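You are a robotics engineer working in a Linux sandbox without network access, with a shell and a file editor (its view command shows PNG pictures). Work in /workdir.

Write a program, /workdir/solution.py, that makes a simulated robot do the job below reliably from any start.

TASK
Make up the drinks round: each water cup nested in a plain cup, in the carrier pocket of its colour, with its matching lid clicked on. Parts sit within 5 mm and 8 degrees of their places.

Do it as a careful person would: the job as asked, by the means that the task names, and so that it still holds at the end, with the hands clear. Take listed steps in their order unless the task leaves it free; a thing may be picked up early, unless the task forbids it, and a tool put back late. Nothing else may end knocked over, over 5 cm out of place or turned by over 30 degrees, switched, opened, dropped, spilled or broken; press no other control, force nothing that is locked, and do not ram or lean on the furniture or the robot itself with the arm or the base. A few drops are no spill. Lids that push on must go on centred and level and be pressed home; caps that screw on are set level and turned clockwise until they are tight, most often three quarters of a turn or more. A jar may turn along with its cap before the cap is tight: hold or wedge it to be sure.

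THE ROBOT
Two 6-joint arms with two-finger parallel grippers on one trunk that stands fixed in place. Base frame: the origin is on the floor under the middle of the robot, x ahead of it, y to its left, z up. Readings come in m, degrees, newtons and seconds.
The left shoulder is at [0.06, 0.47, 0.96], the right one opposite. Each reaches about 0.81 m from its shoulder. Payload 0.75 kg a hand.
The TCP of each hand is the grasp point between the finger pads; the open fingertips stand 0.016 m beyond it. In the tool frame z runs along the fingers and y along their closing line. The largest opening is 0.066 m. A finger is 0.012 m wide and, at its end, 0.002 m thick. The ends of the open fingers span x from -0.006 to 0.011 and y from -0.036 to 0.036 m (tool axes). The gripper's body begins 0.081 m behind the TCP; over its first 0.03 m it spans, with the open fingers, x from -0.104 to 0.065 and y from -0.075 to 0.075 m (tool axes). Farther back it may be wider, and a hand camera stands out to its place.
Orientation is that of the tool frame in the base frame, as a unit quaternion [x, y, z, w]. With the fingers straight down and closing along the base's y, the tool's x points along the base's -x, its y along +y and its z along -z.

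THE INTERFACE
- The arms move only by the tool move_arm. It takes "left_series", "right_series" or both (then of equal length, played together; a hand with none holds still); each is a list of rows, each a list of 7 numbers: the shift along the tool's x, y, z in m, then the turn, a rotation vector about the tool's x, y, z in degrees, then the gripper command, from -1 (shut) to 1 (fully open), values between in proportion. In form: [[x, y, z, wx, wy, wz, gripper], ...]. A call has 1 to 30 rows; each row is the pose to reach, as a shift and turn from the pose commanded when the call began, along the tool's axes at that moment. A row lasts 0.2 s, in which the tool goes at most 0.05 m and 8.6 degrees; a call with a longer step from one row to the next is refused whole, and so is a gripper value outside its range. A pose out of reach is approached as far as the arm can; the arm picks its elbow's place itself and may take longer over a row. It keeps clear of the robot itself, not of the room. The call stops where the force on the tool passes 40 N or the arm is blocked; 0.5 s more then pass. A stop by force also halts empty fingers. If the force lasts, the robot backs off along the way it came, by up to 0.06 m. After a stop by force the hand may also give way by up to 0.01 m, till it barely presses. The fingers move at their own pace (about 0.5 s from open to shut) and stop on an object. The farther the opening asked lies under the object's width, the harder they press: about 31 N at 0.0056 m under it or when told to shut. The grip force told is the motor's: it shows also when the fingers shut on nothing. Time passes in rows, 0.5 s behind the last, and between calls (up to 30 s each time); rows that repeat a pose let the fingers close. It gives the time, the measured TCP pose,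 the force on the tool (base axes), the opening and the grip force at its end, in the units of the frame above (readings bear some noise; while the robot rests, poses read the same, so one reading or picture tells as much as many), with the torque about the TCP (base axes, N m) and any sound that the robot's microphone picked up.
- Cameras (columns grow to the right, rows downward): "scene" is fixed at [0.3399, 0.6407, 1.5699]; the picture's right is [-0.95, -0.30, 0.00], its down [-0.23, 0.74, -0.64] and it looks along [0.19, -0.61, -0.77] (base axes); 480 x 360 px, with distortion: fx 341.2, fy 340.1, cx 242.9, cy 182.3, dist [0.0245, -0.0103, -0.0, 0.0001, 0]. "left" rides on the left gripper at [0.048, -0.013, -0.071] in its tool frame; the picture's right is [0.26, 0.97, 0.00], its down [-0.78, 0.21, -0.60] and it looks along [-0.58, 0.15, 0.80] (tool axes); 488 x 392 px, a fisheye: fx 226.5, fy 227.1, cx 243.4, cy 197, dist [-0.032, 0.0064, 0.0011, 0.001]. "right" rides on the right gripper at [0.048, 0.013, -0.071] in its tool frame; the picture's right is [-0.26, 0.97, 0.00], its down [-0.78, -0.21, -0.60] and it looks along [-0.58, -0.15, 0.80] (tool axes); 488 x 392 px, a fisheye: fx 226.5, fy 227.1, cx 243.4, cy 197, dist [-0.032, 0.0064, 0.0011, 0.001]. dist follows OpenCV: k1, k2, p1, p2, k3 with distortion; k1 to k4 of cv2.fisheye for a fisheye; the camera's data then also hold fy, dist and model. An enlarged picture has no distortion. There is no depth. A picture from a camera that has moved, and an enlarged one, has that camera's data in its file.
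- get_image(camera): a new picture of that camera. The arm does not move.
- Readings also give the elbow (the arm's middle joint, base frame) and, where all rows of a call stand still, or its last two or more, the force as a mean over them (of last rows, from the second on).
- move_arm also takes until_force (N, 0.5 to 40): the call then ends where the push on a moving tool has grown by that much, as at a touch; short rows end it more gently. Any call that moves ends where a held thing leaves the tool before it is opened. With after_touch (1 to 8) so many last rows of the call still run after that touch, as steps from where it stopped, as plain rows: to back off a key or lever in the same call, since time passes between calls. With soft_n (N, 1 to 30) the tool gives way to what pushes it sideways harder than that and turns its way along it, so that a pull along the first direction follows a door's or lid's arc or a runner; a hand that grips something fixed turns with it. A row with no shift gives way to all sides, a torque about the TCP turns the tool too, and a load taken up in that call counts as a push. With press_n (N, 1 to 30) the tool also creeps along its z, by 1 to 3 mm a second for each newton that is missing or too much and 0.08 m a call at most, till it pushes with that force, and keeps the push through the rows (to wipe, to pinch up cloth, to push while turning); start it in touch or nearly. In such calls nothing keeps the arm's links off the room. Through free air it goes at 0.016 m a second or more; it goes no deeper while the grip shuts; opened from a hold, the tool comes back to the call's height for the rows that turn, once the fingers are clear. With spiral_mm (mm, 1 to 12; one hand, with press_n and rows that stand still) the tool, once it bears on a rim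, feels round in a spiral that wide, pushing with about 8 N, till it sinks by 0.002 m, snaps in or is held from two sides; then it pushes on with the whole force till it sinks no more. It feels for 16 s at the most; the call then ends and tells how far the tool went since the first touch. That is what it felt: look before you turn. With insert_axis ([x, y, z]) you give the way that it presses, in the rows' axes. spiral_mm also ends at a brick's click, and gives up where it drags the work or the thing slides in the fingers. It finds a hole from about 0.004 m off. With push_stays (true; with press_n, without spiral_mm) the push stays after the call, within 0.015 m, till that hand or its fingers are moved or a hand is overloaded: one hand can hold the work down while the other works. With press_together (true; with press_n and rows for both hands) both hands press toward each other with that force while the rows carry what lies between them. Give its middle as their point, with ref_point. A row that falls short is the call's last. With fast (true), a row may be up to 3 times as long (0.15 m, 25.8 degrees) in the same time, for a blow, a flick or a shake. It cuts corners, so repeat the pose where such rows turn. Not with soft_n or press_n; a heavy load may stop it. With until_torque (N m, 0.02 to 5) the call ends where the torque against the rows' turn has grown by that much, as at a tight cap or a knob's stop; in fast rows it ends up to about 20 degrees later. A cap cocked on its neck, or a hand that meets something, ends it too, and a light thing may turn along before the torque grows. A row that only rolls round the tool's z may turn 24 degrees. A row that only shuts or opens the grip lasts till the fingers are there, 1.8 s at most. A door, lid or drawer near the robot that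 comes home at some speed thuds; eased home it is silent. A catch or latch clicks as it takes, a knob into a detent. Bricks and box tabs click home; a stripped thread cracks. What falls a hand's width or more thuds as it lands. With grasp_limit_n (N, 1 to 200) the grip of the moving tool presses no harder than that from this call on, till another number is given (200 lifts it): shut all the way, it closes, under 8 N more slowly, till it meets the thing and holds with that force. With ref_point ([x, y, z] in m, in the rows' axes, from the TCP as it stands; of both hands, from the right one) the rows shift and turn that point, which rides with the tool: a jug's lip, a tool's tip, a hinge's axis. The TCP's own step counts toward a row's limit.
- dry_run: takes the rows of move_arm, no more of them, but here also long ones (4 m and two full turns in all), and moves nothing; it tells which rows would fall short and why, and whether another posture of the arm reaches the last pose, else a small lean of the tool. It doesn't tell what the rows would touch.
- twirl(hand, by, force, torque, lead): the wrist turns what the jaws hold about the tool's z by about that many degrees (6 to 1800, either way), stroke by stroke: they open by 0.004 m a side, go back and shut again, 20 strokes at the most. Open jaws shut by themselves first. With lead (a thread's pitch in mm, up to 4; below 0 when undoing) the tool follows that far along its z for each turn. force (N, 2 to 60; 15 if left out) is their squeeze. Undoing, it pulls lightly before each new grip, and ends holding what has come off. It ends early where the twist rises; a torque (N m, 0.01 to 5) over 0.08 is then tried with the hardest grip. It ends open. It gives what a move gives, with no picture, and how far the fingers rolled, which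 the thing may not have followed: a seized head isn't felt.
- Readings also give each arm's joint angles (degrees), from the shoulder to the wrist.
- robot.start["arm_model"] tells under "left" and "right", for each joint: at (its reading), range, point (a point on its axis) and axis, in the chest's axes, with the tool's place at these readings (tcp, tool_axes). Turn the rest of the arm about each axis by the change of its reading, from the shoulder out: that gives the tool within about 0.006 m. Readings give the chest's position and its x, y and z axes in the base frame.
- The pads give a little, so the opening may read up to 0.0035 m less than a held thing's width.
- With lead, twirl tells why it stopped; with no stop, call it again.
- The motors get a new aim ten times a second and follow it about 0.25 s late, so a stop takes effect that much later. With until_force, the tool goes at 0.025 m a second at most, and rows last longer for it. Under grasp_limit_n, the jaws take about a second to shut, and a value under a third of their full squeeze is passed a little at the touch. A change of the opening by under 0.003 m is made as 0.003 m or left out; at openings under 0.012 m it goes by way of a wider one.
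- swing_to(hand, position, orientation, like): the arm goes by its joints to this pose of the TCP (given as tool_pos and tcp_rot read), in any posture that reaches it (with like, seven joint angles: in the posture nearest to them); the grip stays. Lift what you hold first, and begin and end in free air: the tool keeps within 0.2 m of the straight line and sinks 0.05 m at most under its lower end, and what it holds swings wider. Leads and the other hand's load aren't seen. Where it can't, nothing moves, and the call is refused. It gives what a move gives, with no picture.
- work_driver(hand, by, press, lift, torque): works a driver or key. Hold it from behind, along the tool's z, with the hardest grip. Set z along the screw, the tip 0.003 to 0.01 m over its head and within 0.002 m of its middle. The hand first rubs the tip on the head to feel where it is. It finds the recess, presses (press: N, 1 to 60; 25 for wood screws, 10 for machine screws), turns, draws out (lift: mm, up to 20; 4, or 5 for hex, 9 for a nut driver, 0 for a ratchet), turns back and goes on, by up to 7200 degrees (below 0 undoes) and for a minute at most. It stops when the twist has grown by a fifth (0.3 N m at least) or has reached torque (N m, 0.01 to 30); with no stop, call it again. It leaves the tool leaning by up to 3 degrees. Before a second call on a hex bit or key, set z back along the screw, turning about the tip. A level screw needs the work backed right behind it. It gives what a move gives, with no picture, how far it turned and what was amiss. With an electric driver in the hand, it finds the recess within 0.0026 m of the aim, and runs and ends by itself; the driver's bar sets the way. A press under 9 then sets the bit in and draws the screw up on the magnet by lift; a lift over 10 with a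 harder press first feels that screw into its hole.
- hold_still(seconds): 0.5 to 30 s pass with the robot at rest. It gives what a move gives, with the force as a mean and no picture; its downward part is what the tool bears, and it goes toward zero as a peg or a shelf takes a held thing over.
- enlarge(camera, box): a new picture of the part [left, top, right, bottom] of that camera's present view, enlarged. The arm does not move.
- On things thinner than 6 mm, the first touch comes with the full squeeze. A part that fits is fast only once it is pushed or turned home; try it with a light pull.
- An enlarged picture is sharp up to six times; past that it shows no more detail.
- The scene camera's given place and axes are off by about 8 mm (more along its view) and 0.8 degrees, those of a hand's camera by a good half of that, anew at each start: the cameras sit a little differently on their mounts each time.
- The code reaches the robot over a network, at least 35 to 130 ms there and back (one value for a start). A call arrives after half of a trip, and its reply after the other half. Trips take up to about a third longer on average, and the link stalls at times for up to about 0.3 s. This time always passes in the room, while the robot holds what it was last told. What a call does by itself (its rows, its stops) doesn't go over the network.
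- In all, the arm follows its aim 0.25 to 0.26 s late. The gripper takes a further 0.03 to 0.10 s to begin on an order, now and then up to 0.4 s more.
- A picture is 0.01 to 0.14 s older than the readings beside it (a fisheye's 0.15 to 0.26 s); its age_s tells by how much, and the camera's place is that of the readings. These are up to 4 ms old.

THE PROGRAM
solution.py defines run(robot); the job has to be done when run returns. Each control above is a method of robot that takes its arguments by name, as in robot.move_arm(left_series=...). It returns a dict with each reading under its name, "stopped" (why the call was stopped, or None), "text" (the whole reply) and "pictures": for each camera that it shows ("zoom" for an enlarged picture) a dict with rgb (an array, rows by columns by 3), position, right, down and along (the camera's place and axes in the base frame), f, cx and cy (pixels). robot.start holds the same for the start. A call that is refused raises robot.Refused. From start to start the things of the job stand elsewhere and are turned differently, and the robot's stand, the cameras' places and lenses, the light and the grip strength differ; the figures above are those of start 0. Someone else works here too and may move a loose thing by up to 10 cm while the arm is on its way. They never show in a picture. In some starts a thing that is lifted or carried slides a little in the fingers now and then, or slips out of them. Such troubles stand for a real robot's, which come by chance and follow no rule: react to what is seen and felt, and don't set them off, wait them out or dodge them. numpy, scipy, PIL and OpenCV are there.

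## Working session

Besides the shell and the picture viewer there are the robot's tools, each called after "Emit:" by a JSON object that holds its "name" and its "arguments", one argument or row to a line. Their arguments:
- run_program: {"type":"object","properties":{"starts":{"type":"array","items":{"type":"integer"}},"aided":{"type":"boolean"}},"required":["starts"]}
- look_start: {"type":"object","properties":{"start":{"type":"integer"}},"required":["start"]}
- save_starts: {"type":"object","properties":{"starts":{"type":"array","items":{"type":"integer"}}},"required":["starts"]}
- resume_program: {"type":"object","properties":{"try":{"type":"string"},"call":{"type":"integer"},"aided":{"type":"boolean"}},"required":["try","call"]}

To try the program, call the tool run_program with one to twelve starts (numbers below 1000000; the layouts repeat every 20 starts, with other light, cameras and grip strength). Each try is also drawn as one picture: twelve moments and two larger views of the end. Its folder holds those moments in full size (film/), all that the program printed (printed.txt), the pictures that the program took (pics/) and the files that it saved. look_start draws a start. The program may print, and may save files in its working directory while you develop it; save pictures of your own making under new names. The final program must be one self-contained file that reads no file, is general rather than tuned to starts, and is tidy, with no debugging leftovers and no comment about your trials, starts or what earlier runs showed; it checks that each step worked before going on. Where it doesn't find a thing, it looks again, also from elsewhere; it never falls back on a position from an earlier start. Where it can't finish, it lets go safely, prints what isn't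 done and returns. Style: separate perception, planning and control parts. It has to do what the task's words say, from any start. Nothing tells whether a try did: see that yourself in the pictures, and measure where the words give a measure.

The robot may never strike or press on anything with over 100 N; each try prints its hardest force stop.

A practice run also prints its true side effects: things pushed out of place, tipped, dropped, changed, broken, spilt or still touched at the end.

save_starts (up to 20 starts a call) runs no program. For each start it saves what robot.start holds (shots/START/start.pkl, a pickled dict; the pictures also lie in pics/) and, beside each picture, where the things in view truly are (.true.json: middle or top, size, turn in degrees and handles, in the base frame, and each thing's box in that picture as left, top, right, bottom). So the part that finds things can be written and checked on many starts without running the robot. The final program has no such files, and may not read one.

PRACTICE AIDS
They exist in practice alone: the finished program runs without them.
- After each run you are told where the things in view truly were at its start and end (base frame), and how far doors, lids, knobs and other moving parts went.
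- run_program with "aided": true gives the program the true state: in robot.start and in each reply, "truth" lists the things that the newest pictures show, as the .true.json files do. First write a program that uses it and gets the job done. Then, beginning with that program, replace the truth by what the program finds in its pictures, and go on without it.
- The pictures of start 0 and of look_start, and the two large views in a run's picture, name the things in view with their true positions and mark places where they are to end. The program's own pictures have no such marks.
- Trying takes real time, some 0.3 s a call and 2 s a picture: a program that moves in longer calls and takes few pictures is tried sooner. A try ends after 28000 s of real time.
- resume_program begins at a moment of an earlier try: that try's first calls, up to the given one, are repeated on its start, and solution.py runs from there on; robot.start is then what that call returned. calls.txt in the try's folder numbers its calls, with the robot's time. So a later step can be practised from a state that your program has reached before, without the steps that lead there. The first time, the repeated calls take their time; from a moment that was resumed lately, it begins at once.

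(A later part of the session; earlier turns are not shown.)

```bash
cd /workdir && cat src/10_perception.py
```

```text
# ======================================================================================
# Perception, first part: pictures, the outlines of things, fitting them and finding them
# ======================================================================================

CHANNELS = ("white", "light", "dark") + COLOURS
HUES = {"red": 0, "yellow": 44, "green": 135, "blue": 218}
# Shares of an outline's points that lie on edges in the picture.
CERTAIN, CONFIRMED, DOUBTFUL, REFUTED = 0.72, 0.55, 0.4, 0.3


class Picture:
    """One picture of a hand camera, with the camera's pose as it is believed to be."""

    def __init__(self, data):
        self.focal = np.array([data["f"], data["fy"]])
        self.centre = np.array([data["cx"], data["cy"]])
        self.distortion = data["dist"]
        axes = np.array([data["right"], data["down"], data["along"]]).T
        self.pose = Pose(data["position"], Rotation.from_matrix(axes).as_matrix())
        rgb = cv2.GaussianBlur(np.asarray(data["rgb"], np.float32), (0, 0), 0.7)
        self.rgb = rgb * (150 / max(np.percentile(rgb.mean(2), 85), 20)).astype(np.float32)
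        r, g, b = cv2.split(self.rgb)
        # Each channel falls from the inside of its kind of outline to the outside.
        self.channels = [self.rgb.min(2), self.rgb.mean(2), -self.rgb.max(2),
                         r - 1.4 * g, 1.5 * (g - r), b - r, (r + g) / 2 - 1.5 * b]
        rows, columns = np.indices(r.shape)
        self.clear = np.hypot(columns - self.centre[0], rows - self.centre[1]) < 1.03 * data["f"]
        self.clear[:4] = self.clear[-4:] = self.clear[:, :4] = self.clear[:, -4:] = False

    def pixels(self, points):
        local = (points - self.pose.p) @ self.pose.R
        radius = np.hypot(local[..., 0], local[..., 1]) + 1e-12
        angle = np.minimum(np.arctan2(radius, local[..., 2]), 1.6)
        bent = angle * np.polyval([*self.distortion[::-1], 1], angle ** 2)
        return local[..., :2] * (bent / radius)[..., None] * self.focal + self.centre

    def slopes(self, points, normals):
        """How fast the points' pixels move along `normals` as the points move along x, y, z."""
        here = self.pixels(points)
        return np.stack([((self.pixels(points + step) - here) * normals).sum(1)
                         for step in np.eye(3) * 1e-5], 1) / 1e-5

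    @staticmethod
    def sample(image, pixels):
        grid = np.atleast_3d(pixels[None] if pixels.ndim == 2 else pixels).astype(np.float32)
        values = cv2.remap(image, grid, None, cv2.INTER_LINEAR, borderMode=cv2.BORDER_REPLICATE)
        return values[0] if pixels.ndim == 2 else values

    def is_clear(self, pixels):
        index = np.rint(np.clip(pixels, 0, np.array(self.clear.shape[::-1]) - 1)).astype(int)
        return self.clear[index[..., 1], index[..., 0]]

    def mask_fingers(self, tool, opening):
        covered = np.zeros(self.clear.shape, np.uint8)
        blade = np.array([TIP_FRONT, TIP_BACK, FINGER_HEEL, FINGER_KNEE])
        for side in (-1, 1):
            for corners in (blade, np.vstack([blade[2:], FINGER_ROOT])):
                hull = self.pixels(tool @ on_finger(corners, side, opening))
                cv2.fillConvexPoly(covered, cv2.convexHull(np.rint(hull).astype(np.int32)), 1)
        self.clear &= cv2.dilate(covered, np.ones((9, 9), np.uint8)) == 0

    def colour_at(self, points):
        """The colour that shows at most of the points; None if there is no clear answer."""
        labels = colour_labels(self.sample(self.rgb, self.pixels(points))[None])
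        shares = {colour: mask.mean() for colour, mask in labels.items()}
        best = max(COLOURS, key=shares.get)
        if shares[best] > 0.4:
            return best
        return "white" if shares["white"] > 0.85 and shares[best] < 0.05 else None


def colour_labels(rgb):
    """For each colour of the parts, and for the tray, where a float image shows it."""
    hue, saturation, value = cv2.split(cv2.cvtColor(rgb, cv2.COLOR_RGB2HSV))

    def near(middle, spread):
        return (np.abs((hue - middle + 180) % 360 - 180) < spread) & (value > 14)

    return {"red": near(HUES["red"] - 4, 14) & (saturation > 0.5),
            "yellow": near(HUES["yellow"], 14) & (saturation > 0.62),
            "green": near(HUES["green"], 40) & (saturation > 0.3),
            "blue": near(HUES["blue"], 25) & (saturation > 0.42),
            "white": (saturation < 0.33) & (value > 30),
            "tray": near(18, 16) & (saturation > 0.2) & (saturation < 0.62)}


class Outline:
    """Points on visible edges, each with the edge's direction, its outward side and channel."""

    def __init__(self):
        self.rows = np.zeros((0, 13))

    def add(self, points, along, outward, channel, spacing, keep=True, spread=0.0, any_change=0.0):
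        """`spread`: by how many pixels blur pushes this kind of edge outward.  `any_change`: how
        much a change of colour in any sense counts, for edges that depend on light and backdrop."""
        rows = np.empty((len(points), 13))
        rows[:, :3], rows[:, 3:6], rows[:, 6:9] = points, along, outward
        rows[:, 9:] = CHANNELS.index(channel), spacing, spread, any_change
        self.rows = np.vstack([self.rows, rows[np.broadcast_to(keep, len(rows))]])

    def add_disc(self, centre, radius, channel, count, side=1):
        radial = ring(count)
        self.add(centre + radius * radial, np.cross(UP, radial), side * radial, channel,
                 2 * math.pi * radius / count)

    def add_ridge(self, eye, radius, height, below, above, channel, keep=True, any_change=0.0):
        """Where a circle between two faces, with these (outward, upward) normals, is a horizon."""
        radial = ring(56)
        points, along = radius * radial + height * UP, np.cross(UP, radial)
        sight = unit(eye - points)
        first, second = (radial * face[0] + UP * face[1] for face in (below, above))
        outward = np.cross(along, sight)
        outward *= np.sign((outward * (first + second)).sum(1))[:, None]
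        horizon = (first * sight).sum(1) * (second * sight).sum(1) < 0
        keep = keep(points) if callable(keep) else keep
        self.add(points, along, outward, channel, 2 * math.pi * radius / 56, horizon & keep,
                 any_change=any_change)

    def place(self, pose):
        self.rows[:, :9] = (self.rows[:, :9].reshape(-1, 3) @ pose.R.T).reshape(-1, 9)
        self.rows[:, :3] += pose.p
        return self


def behind_cone(points, eye, low, high):
    """Which points an upright cone, from (radius, height) `low` to `high`, hides from `eye`."""
    sight = eye - points
    rise = np.where(np.abs(sight[:, 2]) < 1e-9, 1e-9, sight[:, 2])
    ends = np.sort([(low[1] - points[:, 2]) / rise, (high[1] - points[:, 2]) / rise], axis=0)
    enter, leave = np.maximum(ends[0], 0), np.minimum(ends[1], 1)
    flare = (high[0] - low[0]) / (high[1] - low[1])
    radius, growth = low[0] + flare * (points[:, 2] - low[1]), flare * sight[:, 2]
    a = (sight[:, :2] ** 2).sum(1) - growth ** 2
    b = (points[:, :2] * sight[:, :2]).sum(1) - radius * growth
    c = (points[:, :2] ** 2).sum(1) - radius ** 2
    t = np.array([enter, leave, np.clip(-b / np.maximum(a, 1e-12), enter, leave)])
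    return (enter < leave) & ((a * t * t + 2 * b * t + c).min(0) < 0)


def behind(thing, points, eye):
    """Which points the thing, taken a little larger than it is, hides from `eye`."""
    points, eye = thing.local(points), thing.local(eye)
    if thing.kind == "cup":
        return behind_cone(points, eye, (CUP_FOOT + 0.001, -0.001), (CUP_MOUTH + 0.001, 0.063))
    if thing.kind == "lid":
        return (behind_cone(points, eye, (LID_RADIUS + 0.001, -0.001), (LID_RADIUS, 0.007))
                | behind_cone(points, eye, (BOSS_RADIUS + 0.001, 0), (BOSS_RADIUS + 0.001, 0.018)))
    half = np.array([CARRIER_HALF + 0.002, CARRIER_HALF + 0.002, CARRIER_HEIGHT + 0.001])
    sight = np.where(np.abs(eye - points) < 1e-9, 1e-9, eye - points)
    enter, leave = np.sort([(-half - points) / sight, (half - points) / sight], axis=0)
    return np.maximum(enter.max(1), 0) < np.minimum(leave.min(1), 1)


def cup_outline(colour, eye):
    outline, radial = Outline(), ring(64)
    along, bead = np.cross(UP, radial), RIM_RADIUS * radial + (CUP_HEIGHT - RIM_BEAD) * UP
    outward = unit(np.cross(along, eye - bead))
    outward *= np.sign((outward * radial).sum(1))[:, None]
    outline.add(bead + RIM_BEAD * outward, along, outward, "white", 0.003, spread=0.4,
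                any_change=0.3 if colour else 0.0)
    if colour is None:
        return outline

    def beside_rim(points):
        return ~behind_cone(points, eye, (0.0315, 0.059), (0.0315, CUP_HEIGHT))

    flare, shaded = (CUP_MOUTH - CUP_FOOT) / CUP_HEIGHT, 0.7 if colour == "white" else 0.0
    outline.add_ridge(eye, CUP_FOOT, 0, (0, -1), (1, -flare), colour, beside_rim, shaded)
    cosine = (CUP_FOOT + flare * eye[2]) / max(np.hypot(*eye[:2]), 1e-6)
    if abs(cosine) < 0.95:
        for side in (-1, 1):
            out = turn(UP * (bearing(eye) + side * math.acos(cosine)))[:, 0]
            points = CUP_FOOT * out + np.outer(np.linspace(0.002, 0.058, 17), flare * out + UP)
            outline.add(points, flare * out + UP, out, colour, 0.0035, beside_rim(points),
                        any_change=shaded)
    return outline


def lid_outline(colour, eye):
    def beside_boss(points):
        return ~behind_cone(points, eye, (BOSS_RADIUS + 0.001, 0.007), (BOSS_RADIUS + 0.001, 0.018))

    def beside_flange(points):
        return ~behind_cone(3 * points - 2 * eye, eye, (0.0335, 0), (0.0315, FLANGE_HEIGHT))

    outline, shoulder = Outline(), (0.83, 0.55)
    outline.add_ridge(eye, LID_RADIUS, 0, (0, -1), (1, 0), colour, beside_boss)
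    outline.add_ridge(eye, LID_RADIUS, SKIRT_HEIGHT, (1, 0), shoulder, colour, beside_boss)
    outline.add_ridge(eye, FLANGE_RADIUS, FLANGE_HEIGHT, shoulder, (0, 1), colour, beside_boss)
    outline.add_ridge(eye, BOSS_RADIUS, LID_HEIGHT, (1, 0), (0, 1), colour, beside_flange)
    radial = ring(48)
    points = BOSS_RADIUS * radial + LID_HEIGHT * UP
    facing = (unit(eye - points) * radial).sum(1) > 0.15
    outline.add(points, np.cross(UP, radial), radial, "light", 0.003, facing)
    return outline


def carrier_outline(colours, eye):
    outline, top = Outline(), CARRIER_HEIGHT * UP
    if eye[2] < CARRIER_HEIGHT + 0.02:
        return outline
    for corner, colour, out in zip(CORNERS, colours, ring(4)):
        outline.add_disc(POCKET_OFFSET * corner + top, POCKET_RADIUS, "light", 36, side=-1)
        if colour:
            outline.add_disc(DOT_OFFSET * corner + top, DOT_RADIUS, colour, 18)
        along = np.cross(UP, out)
        points = CARRIER_HALF * (out + np.outer(np.linspace(-0.95, 0.95, 30), along)) + top
        outline.add(points, along, out, "light", 0.006)
    return outline


def finger_outline(opening):
    outline = Outline()
    for side in (-1, 1):
        front, back, heel, knee = on_finger(
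            np.array([TIP_FRONT, TIP_BACK, FINGER_HEEL, FINGER_KNEE]), side, opening)
        slant = on_finger(np.array([0.0103, -0.0006, 0.0155]), side, opening)
        for start, end, inner, shares in ((front, back, heel, np.linspace(0.2, 0.8, 6)),
                                          (back, heel, knee, np.linspace(0.05, 0.95, 24)),
                                          (slant, knee, heel, np.linspace(0.05, 0.9, 18))):
            points = start + np.outer(shares, end - start)
            outline.add(points, unit(end - start), unit(points - inner), "dark", 0.003)
    return outline


def visible_outline(picture, thing, others):
    eye = thing.local(picture.pose.p)
    draw = {"cup": cup_outline, "lid": lid_outline, "carrier": carrier_outline}[thing.kind]
    outline = draw(thing.colour, eye)
    outline.place(Pose(thing.pose.p, thing.pose.R @ thing.shape))
    outline.rows = outline.rows[picture.is_clear(picture.pixels(outline.rows[:, :3]))]
    for other in others:
        if other is not thing and len(outline.rows):
            outline.rows = outline.rows[~behind(other, outline.rows[:, :3], picture.pose.p)]
    return outline


class Edges:
    """For each point of an outline, the best edge in the picture within `reach` pixels."""

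    def __init__(self, picture, outline, reach):
        rows = outline.rows
        self.points = rows[:, :3]
        pixels = picture.pixels(self.points)
        along = (picture.pixels(self.points + 1e-5 * rows[:, 3:6]) - pixels) / 1e-5
        outward = picture.pixels(self.points + 1e-5 * rows[:, 6:9]) - pixels
        normals = unit(along[:, ::-1] * [1, -1])
        normals *= np.sign((normals * outward).sum(1))[:, None]
        steps = np.arange(-reach - 1, reach + 1.1, 0.5)
        lines = pixels[:, None] + normals[:, None] * steps[:, None]
        profiles = np.zeros(lines.shape[:2])
        for channel in np.unique(rows[:, 9]):
            chosen = rows[:, 9] == channel
            profiles[chosen] = picture.sample(picture.channels[int(channel)], lines[chosen])
        fall = (profiles[:, :-4] - profiles[:, 4:]) / 2
        chosen = rows[:, 12] > 0
        if chosen.any():
            colours = picture.sample(picture.rgb, lines[chosen])
            change = np.abs(colours[:, :-4] - colours[:, 4:]).max(2) / 2
            fall[chosen] = np.maximum(fall[chosen], rows[chosen, 12:] * change)
        before, here, after, steps = fall[:, :-2], fall[:, 1:-1], fall[:, 2:], steps[3:-3]
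        peaks = (here >= before) & (here > after) & (here > 2.5)
        merit = peaks * np.sqrt(np.abs(here)) * np.exp(-(steps / reach) ** 2)
        best = np.arange(len(rows)), merit.argmax(1)
        a, b, c = before[best], here[best], after[best]
        self.offsets = steps[best[1]] + 0.25 * (a - c) / np.minimum(a - 2 * b + c, -1e-6)
        self.found = merit[best] > 0
        self.offsets = np.where(self.found, self.offsets - rows[:, 11], 0)
        # Points that crowd together in the picture count for less.
        self.extents = np.minimum(np.linalg.norm(along, axis=1) * rows[:, 10] / 4, 1)
        self.weights = self.found * np.clip(b / 8, 0, 1) * self.extents
        self.slopes = picture.slopes(self.points, normals)

    def jacobian(self, origin):
        """How the points move along their normals under a twist about `origin`."""
        return np.hstack([self.slopes, np.cross(self.points - origin, self.slopes)])

    def match(self, least=12):
        """The share of the outline that lies on edges; None if too little of it is in view."""
        if self.extents.sum() < least:
            return None
        on_edge = self.found & (np.abs(self.offsets) < 1.2)
        return float(self.extents @ on_edge / self.extents.sum())


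def robust_step(jacobian, offsets, weights, prior, so_far, reach):
    """One outlier-tolerant Gauss-Newton step, and the information that the estimate then has."""
    step, scale = np.zeros(len(prior)), max(reach / 4, 0.7)
    for _ in range(5):
        trust = weights / (1 + ((offsets - jacobian @ step) / scale) ** 2) / max(scale, 1) ** 2
        information = prior + jacobian.T @ (jacobian * trust[:, None])
        step = np.linalg.solve(information, jacobian.T @ (trust * offsets) - prior @ so_far)
    return step, information


def fit_thing(picture, thing, spread, others=(), reaches=(8, 8, 5, 5, 3, 3, 3)):
    """Move one thing onto its edges, within the standard deviations `spread` of its twist.
    For a pinched thing, the squeeze is fitted too."""
    prior, so_far = np.diag(np.r_[spread, 0.02] ** -2.0), np.zeros(7)
    for reach in reaches:
        edges = Edges(picture, visible_outline(picture, thing, others), reach)
        line = thing.pose.R @ thing.pinch
        by_squeeze = (edges.slopes @ line) * ((thing.pose.p - edges.points) @ line)
        step, _ = robust_step(np.c_[edges.jacobian(thing.pose.p), by_squeeze], edges.offsets,
                              edges.weights, prior, so_far, reach)
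        thing.pose, thing.squeeze = thing.pose.moved(step[:6]), thing.squeeze + step[6]
        so_far += step
    thing.match = Edges(picture, visible_outline(picture, thing, others), 3).match()
    return thing.match or 0.0


def fit_mount(picture, nominal, opening):
    """The camera's true pose in the tool frame, from the fingers' edges, and how well they fit."""
    prior = np.diag(np.r_[[0.004] * 3, [0.2 * DEG] * 3] ** -2.0)
    outline, fits = finger_outline(opening), []
    for start in np.vstack([np.zeros(3), np.eye(3), -np.eye(3)]) * 0.008:
        picture.pose, so_far = nominal.shifted(start), np.r_[start, 0, 0, 0]
        for reach in (30, 30, 20, 20, 12, 12, 8, 5, 3, 3, 3):
            edges = Edges(picture, outline, reach)
            step, _ = robust_step(-edges.jacobian(picture.pose.p), edges.offsets, edges.weights,
                                  prior, so_far, reach)
            picture.pose, so_far = picture.pose.moved(step), so_far + step
        fits.append((picture.pose, Edges(picture, outline, 3).match() or 0.0))
    return max(fits, key=lambda fit: fit[1])


def seek_thing(picture, thing, spread, others, starts=((0, 0, 0),)):
    """Fit a thing that may have shifted, from each of the `starts`, and keep the best fit."""
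    believed, fits = (thing.pose, thing.squeeze), []
    for start in starts:
        for reaches in ((8, 8, 5, 5, 3, 3, 3), (24, 24, 16, 16, 10, 8, 5, 3, 3)):
            thing.pose, thing.squeeze = believed[0].shifted(start), believed[1]
            match = fit_thing(picture, thing, spread, others, reaches)
            if match > CERTAIN:
                return True
            fits.append((match, (thing.pose, thing.squeeze)))
    thing.match, best = max(fits, key=lambda fit: fit[0])
    thing.pose, thing.squeeze = best if thing.match >= CONFIRMED else believed
    return thing.match >= CONFIRMED


def in_sight(picture, points, others):
    seen = picture.is_clear(picture.pixels(points))
    for other in others:
        seen &= ~behind(other, points, picture.pose.p)
    return seen


def read_colour(picture, thing, others):
    """Fill in the colour of a cup's wall, or of the carrier's dots, where the picture shows it."""
    others = [other for other in others if other is not thing]
    if thing.kind == "carrier":
        for i, corner in enumerate(CORNERS):
            points = thing.pose @ (DOT_OFFSET * corner + CARRIER_HEIGHT * UP + 0.004 * ring(8))
            if thing.colour[i] is None and in_sight(picture, points, others).all():
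                colour = picture.colour_at(points)
                thing.colour[i] = colour if colour in COLOURS else None
    elif thing.colour is None:
        eye, radial = thing.pose.inverse() @ picture.pose.p, np.tile(ring(36), (6, 1))
        share = np.repeat(np.linspace(0.12, 0.85, 6), 36)[:, None]
        points = (CUP_FOOT + share * (CUP_MOUTH - CUP_FOOT)) * radial + share * CUP_HEIGHT * UP
        facing = (unit(eye - points) * (radial - 0.125 * UP)).sum(1) > 0.17
        points = thing.pose @ points[facing]
        points = points[in_sight(picture, points, others)]
        if len(points) >= 20:
            thing.colour = picture.colour_at(points)


def read_sip_hole(picture, lid, others):
    """Turn the lid's frame so that its x axis points at the sip hole, if that shows."""
    radial = ring(120)
    rings = [lid.pose @ ((SIP_RADIUS + d) * radial + LID_HEIGHT * UP) for d in (-0.001, 0, 0.001)]
    seen = in_sight(picture, rings[1], [other for other in others if other is not lid])
    sight = (picture.pose.p - lid.top) @ lid.pose.R
    if seen.mean() < 0.5 or sight[2] < 0.2 * np.linalg.norm(sight):
        return
    light = picture.sample(picture.rgb, picture.pixels(np.array(rings))).max(2).mean(0)
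    beside = np.minimum(np.roll(light, 8), np.roll(light, -8))
    dip = (1 - light / np.maximum(beside, 1)) * (seen & np.roll(seen, 8) & np.roll(seen, -8))
    hole = dip.argmax()
    if dip[hole] > 0.3:
        around = radial @ radial[hole] > math.cos(24 * DEG)
        darkness = np.maximum((light[hole] + beside[hole]) / 2 - light, 0)
        lid.pose = lid.pose.spun(bearing(darkness[around] @ radial[around]))


class TopView:
    """The picture redrawn as seen from above on a level plane, for finding parts by template."""

    CELL, MARGIN = 0.0015, 90

    def __init__(self, picture, height, others):
        eye = picture.pose.p
        axis = np.arange(-0.36, 0.36, self.CELL)
        self.points = np.dstack(np.broadcast_arrays(eye[0] + axis[:, None], eye[1] + axis, height))
        self.picture, self.pixels = picture, picture.pixels(self.points)
        distance = np.hypot(axis[:, None], axis)
        self.seen = picture.is_clear(self.pixels) & (distance < 2.2 * (eye[2] - height))
        for other in others:
            self.seen[self.seen] = ~behind(other, self.points[self.seen], eye)

    def layer(self, image):
        """The image on the plane, with a border, and NaN where the plane is not in view."""
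        values = np.where(self.seen, self.picture.sample(np.float32(image), self.pixels), np.nan)
        return self.bordered(values)

    def bordered(self, values):
        return np.pad(np.float32(values), self.MARGIN, constant_values=np.nan)

    def at(self, layer, offset):
        i, j = np.rint(offset[:2] / self.CELL).astype(int) + self.MARGIN
        return layer[i:i + len(self.seen), j:j + len(self.seen)]

    @staticmethod
    def average(terms, least=0.55):
        """The mean of the terms that are in view, or NaN where too few of them are."""
        total, count, number = 0, 0, 0
        for term in terms:
            total, count, number = total + np.nan_to_num(term), count + ~np.isnan(term), number + 1
        return np.where(count >= least * number, total / np.maximum(count, 1), np.nan)

    def peaks(self, score, least, most):
        score = np.nan_to_num(score)
        for _ in range(most):
            index = np.unravel_index(score.argmax(), score.shape)
            if score[index] < least:
                return
            yield index
            score[np.linalg.norm(self.points - self.points[index], axis=2) < 0.03] = 0


def cup_candidates(picture, others):
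    view = TopView(picture, TRAY_Z + CUP_HEIGHT - RIM_BEAD, others)
    white = view.layer(picture.channels[0])
    bead = view.layer(cv2.dilate(picture.channels[0], np.ones((2, 2), np.uint8)))
    score = view.average(
        np.clip(view.at(bead, RIM_RADIUS * out) - np.maximum(
            view.at(white, 0.0345 * out), view.at(white, 0.0245 * out) - 8), 0, 25) / 25
        for out in ring(28))
    for index in view.peaks(score, 0.5, 10):
        yield Thing("cup", None, standing(view.points[index]))


def lid_candidates(picture, others, colours):
    view, labels = TopView(picture, TRAY_Z + 0.009, others), colour_labels(picture.rgb)
    tray = view.layer(labels["tray"])
    on_tray = view.average((view.at(tray, 0.048 * out) for out in ring(16)), 0.25) > 0.3
    for colour in colours:
        paint = view.layer(labels[colour])
        inside = view.average(view.at(paint, r * out) for r in (0.012, 0.027) for out in ring(12))
        outside = view.average((view.at(paint, 0.038 * out) for out in ring(16)), 0.4)
        score = cv2.blur(np.nan_to_num((inside - outside) * on_tray), (3, 3))
        for index in view.peaks(score, 0.6, 2):
            yield Thing("lid", colour, standing(view.points[index]))


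def carrier_candidates(picture, others):
    view, labels = TopView(picture, TRAY_Z + CARRIER_HEIGHT, others), colour_labels(picture.rgb)
    light = view.layer(picture.channels[1])
    paint = view.layer(np.any([labels[colour] for colour in COLOURS], axis=0))

    def step(inside, outside):
        return np.clip(view.at(light, inside) - view.at(light, outside), 0, 15) / 15

    dot = view.average(np.maximum(view.at(paint, 0.004 * out) - view.at(paint, 0.014 * out), 0)
                       for out in ring(8))
    dot = view.bordered(cv2.dilate(np.float32(np.nan_to_num(dot)), np.ones((5, 5), np.uint8)))
    pocket = view.average(step(0.033 * out, 0.025 * out) for out in ring(16))
    pocket = view.bordered(np.nan_to_num(pocket))
    yaws, scores = np.arange(0, 90, 3) * DEG, []
    for yaw in yaws:
        corners, sides = CORNERS @ turn(UP * yaw).T, ring(4) @ turn(UP * yaw).T
        score = sum(view.at(dot, DOT_OFFSET * corner) + view.at(pocket, POCKET_OFFSET * corner)
                    for corner in corners)
        border = view.average((step(0.089 * out + along, 0.099 * out + along) for out in sides
                               for along in np.outer((-0.06, 0, 0.06), np.cross(UP, out))), 0.3)
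        scores.append(score + 2 * border)
    scores = np.nan_to_num(scores)
    for index in view.peaks(scores.max(0), 3.0, 3):
        yaw = yaws[scores[:, index[0], index[1]].argmax()]
        yield Thing("carrier", [None] * 4, standing(view.points[index], yaw))


def find_carrier(picture, others):
    """The carrier where it shows in the picture, or None."""
    spread = np.r_[[0.01] * 3, 3 * DEG, 3 * DEG, 5 * DEG]
    for carrier in carrier_candidates(picture, others):
        match = fit_thing(picture, carrier, spread, others, (9, 9, 9, 7, 5, 5, 3, 3))
        read_colour(picture, carrier, others)
        if match > CONFIRMED and sum(colour is not None for colour in carrier.colour) >= 2:
            return carrier
    return None
```

Emit:
{"name": "run_program", "arguments": {
  "starts": [64,67,76,71],
  "aided": true
}}

```text
start 64: the program ran to its end; ended at 549 s after 310 calls; force stops 0; side effects: none; picture: runs/040_start64/film.png
truly, at the start (base frame, m): cup carrier middle [0.548, 0.013, 0.771], turned -90.0 degrees; plain cup middle [0.604, 0.187, 0.786], turned 77.0 degrees; water cup middle [0.422, -0.262, 0.786], turned 173.0 degrees; plain cup middle [0.544, 0.291, 0.786], turned -124.0 degrees; water cup middle [0.457, -0.186, 0.786], turned -90.0 degrees; plain cup middle [0.484, 0.167, 0.786], turned 2.0 degrees; water cup middle [0.574, -0.319, 0.786], turned 125.0 degrees; plain cup middle [0.392, 0.344, 0.786], turned 50.0 degrees; water cup middle [0.631, -0.138, 0.786], turned -178.0 degrees; cup lid middle [0.395, -0.031, 0.763], turned -90.0 degrees; cup lid middle [0.386, 0.188, 0.763], turned -67.0 degrees; cup lid middle [0.394, -0.121, 0.763], turned -90.0 degrees; cup lid middle [0.395, 0.059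, 0.763], turned -90.0 degrees; drinks tray middle [0.503, 0.013, 0.754], turned -90.0 degrees
truly, at the end (base frame, m): cup carrier middle [0.548, 0.013, 0.771], turned -90.0 degrees; plain cup middle [0.595, 0.059, 0.79], turned 73.0 degrees; water cup middle [0.595, 0.059, 0.803], turned -161.0 degrees; plain cup middle [0.501, 0.06, 0.79], turned -147.0 degrees; water cup middle [0.594, -0.032, 0.803], turned -86.0 degrees; plain cup middle [0.502, -0.033, 0.79], turned -8.0 degrees; water cup middle [0.501, 0.06, 0.802], turned 159.0 degrees; plain cup middle [0.594, -0.032, 0.79], turned 22.0 degrees; water cup middle [0.502, -0.033, 0.803], turned -170.0 degrees; cup lid middle [0.595, 0.059, 0.838], turned -90.0 degrees; cup lid middle [0.594, -0.032, 0.838], turned -93.0 degrees; cup lid middle [0.501, 0.06, 0.838], turned -90.0 degrees; cup lid middle [0.502, -0.033, 0.838], turned -91.0 degrees
The round is made up.
calls 310 looks 99 robot time 549.5 wall 575

start 67: the program ran to its end; ended at 549 s after 315 calls; force stops 0; side effects: none; picture: runs/040_start67/film.png
truly, at the start (base frame, m): cup carrier middle [0.535, -0.115, 0.771], turned -91.0 degrees; plain cup middle [0.568, 0.085, 0.786], turned -91.0 degrees; water cup middle [0.43, -0.445, 0.786], turned 93.0 degrees; plain cup middle [0.593, 0.22, 0.786], turned -140.0 degrees; water cup middle [0.377, -0.346, 0.786], turned -26.0 degrees; plain cup middle [0.383, 0.104, 0.786], turned 11.0 degrees; water cup middle [0.533, -0.397, 0.786], turned -177.0 degrees; plain cup middle [0.389, 0.223, 0.786], turned -34.0 degrees; water cup middle [0.556, -0.283, 0.786], turned 80.0 degrees; cup lid middle [0.381, -0.158, 0.763], turned -91.0 degrees; cup lid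 middle [0.384, 0.022, 0.763], turned -91.0 degrees; cup lid middle [0.38, -0.248, 0.763], turned -91.0 degrees; cup lid middle [0.382, -0.068, 0.763], turned -91.0 degrees; drinks tray middle [0.49, -0.114, 0.754], turned -91.0 degrees
truly, at the end (base frame, m): cup carrier middle [0.535, -0.114, 0.771], turned -92.0 degrees; plain cup middle [0.579, -0.162, 0.79], turned -147.0 degrees; plain cup middle [0.489, -0.067, 0.79], turned -158.0 degrees; water cup middle [0.578, -0.162, 0.803], turned -21.0 degrees; plain cup middle [0.583, -0.07, 0.79], turned -15.0 degrees; plain cup middle [0.487, -0.16, 0.79], turned -61.0 degrees; water cup middle [0.487, -0.16, 0.802], turned 101.0 degrees; cup lid middle [0.583, -0.07, 0.838], turned -91.0 degrees; cup lid middle [0.578, -0.162, 0.838], turned -90.0 degrees; cup lid middle [0.489, -0.067, 0.838], turned -91.0 degrees; cup lid middle [0.487, -0.16, 0.837], turned -90.0 degrees; drinks tray middle [0.49, -0.114, 0.754], turned -91.0 degrees
The round is made up.
calls 315 looks 101 robot time 549.3 wall 585

start 76: the program ran to its end; ended at 638 s after 355 calls; force stops 0; side effects: none; picture: runs/040_start76/film.png
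truly, at the start (base frame, m): cup carrier middle [0.481, 0.149, 0.771], turned 180.0 degrees; plain cup middle [0.509, 0.291, 0.786], turned -89.0 degrees; water cup middle [0.339, -0.141, 0.786], turned 140.0 degrees; plain cup middle [0.543, 0.409, 0.786], turned 122.0 degrees; water cup middle [0.455, -0.097, 0.786], turned -7.0 degrees; plain cup middle [0.356, 0.326, 0.786], turned 150.0 degrees; water cup middle [0.439, -0.252, 0.786], turned 131.0 degrees; plain cup middle [0.383, 0.416, 0.786], turned 99.0 degrees; water cup middle [0.544, -0.09, 0.786], turned 122.0 degrees; cup lid middle [0.331, 0.042, 0.763], turned -89.0 degrees; cup lid middle [0.327, 0.222, 0.763], turned -89.0 degrees; cup lid middle [0.333, -0.048, 0.763], turned -89.0 degrees; cup lid middle [0.329, 0.132, 0.763], turned -89.0 degrees; drinks tray middle [0.438, 0.089, 0.754], turned -89.0 degrees
truly, at the end (base frame, m): cup carrier middle [0.481, 0.149, 0.771], turned 180.0 degrees; plain cup middle [0.527, 0.196, 0.79], turned -93.0 degrees; water cup middle [0.527, 0.104, 0.804], turned 173.0 degrees; plain cup middle [0.527, 0.104, 0.79], turned 85.0 degrees; water cup middle [0.434, 0.105, 0.802], turned 1.0 degrees; plain cup middle [0.434, 0.105, 0.79], turned 145.0 degrees; water cup middle [0.527, 0.196, 0.803], turned 159.0 degrees; plain cup middle [0.435, 0.197, 0.79], turned 71.0 degrees; water cup middle [0.435, 0.197, 0.802], turned 17.0 degrees; cup lid middle [0.527, 0.104, 0.84], turned -179.0 degrees; cup lid middle [0.434, 0.105, 0.838], turned 179.0 degrees; cup lid middle [0.527, 0.196, 0.838], turned 178.0 degrees; cup lid middle [0.435, 0.197, 0.837], turned 178.0 degrees; drinks tray middle [0.438, 0.089, 0.754], turned -89.0 degrees
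Setback: the plain cup is not in the fingers as it should be
Setback: the plain cup is not in the fingers as it should be
Setback: the plain cup is not in the fingers as it should be
Setback: the plain cup has moved
The round is made up.
calls 355 looks 120 robot time 637.7 wall 665

start 71: the program ran to its end; ended at 663 s after 379 calls; force stops 0; side effects: none; picture: runs/040_start71/film.png
truly, at the start (base frame, m): cup carrier middle [0.587, -0.072, 0.771], turned -90.0 degrees; plain cup middle [0.67, 0.08, 0.786], turned 10.0 degrees; water cup middle [0.453, -0.394, 0.786], turned 77.0 degrees; plain cup middle [0.674, 0.258, 0.786], turned 98.0 degrees; water cup middle [0.54, -0.236, 0.786], turned -11.0 degrees; plain cup middle [0.541, 0.126, 0.786], turned -90.0 degrees; water cup middle [0.598, -0.356, 0.786], turned -55.0 degrees; plain cup middle [0.411, 0.169, 0.786], turned 128.0 degrees; water cup middle [0.643, -0.256, 0.786], turned -22.0 degrees; cup lid middle [0.434, -0.118, 0.763], turned -90.0 degrees; cup lid middle [0.433, 0.062, 0.763], turned -90.0 degrees; cup lid middle [0.422, -0.27, 0.763], turned 84.0 degrees; cup lid middle [0.434, -0.028, 0.763], turned -90.0 degrees; drinks tray middle [0.542, -0.072, 0.754], turned -90.0 degrees
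truly, at the end (base frame, m): cup carrier middle [0.587, -0.072, 0.771], turned -90.0 degrees; plain cup middle [0.539, -0.119, 0.79], turned -25.0 degrees; water cup middle [0.633, -0.025, 0.803], turned 102.0 degrees; plain cup middle [0.632, -0.12, 0.79], turned 55.0 degrees; water cup middle [0.632, -0.12, 0.805], turned -3.0 degrees; plain cup middle [0.541, -0.028, 0.79], turned -118.0 degrees; plain cup middle [0.633, -0.025, 0.79], turned 102.0 degrees; water cup middle [0.539, -0.119, 0.802], turned -7.0 degrees; cup lid middle [0.633, -0.025, 0.838], turned -90.0 degrees; cup lid middle [0.632, -0.12, 0.84], turned -88.0 degrees; cup lid middle [0.541, -0.028, 0.838], turned -91.0 degrees; cup lid middle [0.54, -0.119, 0.837], turned -89.0 degrees
Setback: the plain cup has moved
Setback: the left arm was stopped: stopped in row 1 (left hand): the held thing left the tool; the commanded pose is now the measured one
Setback: something is in the way of the right hand
The round is made up.
calls 379 looks 113 robot time 663.3 wall 669
```

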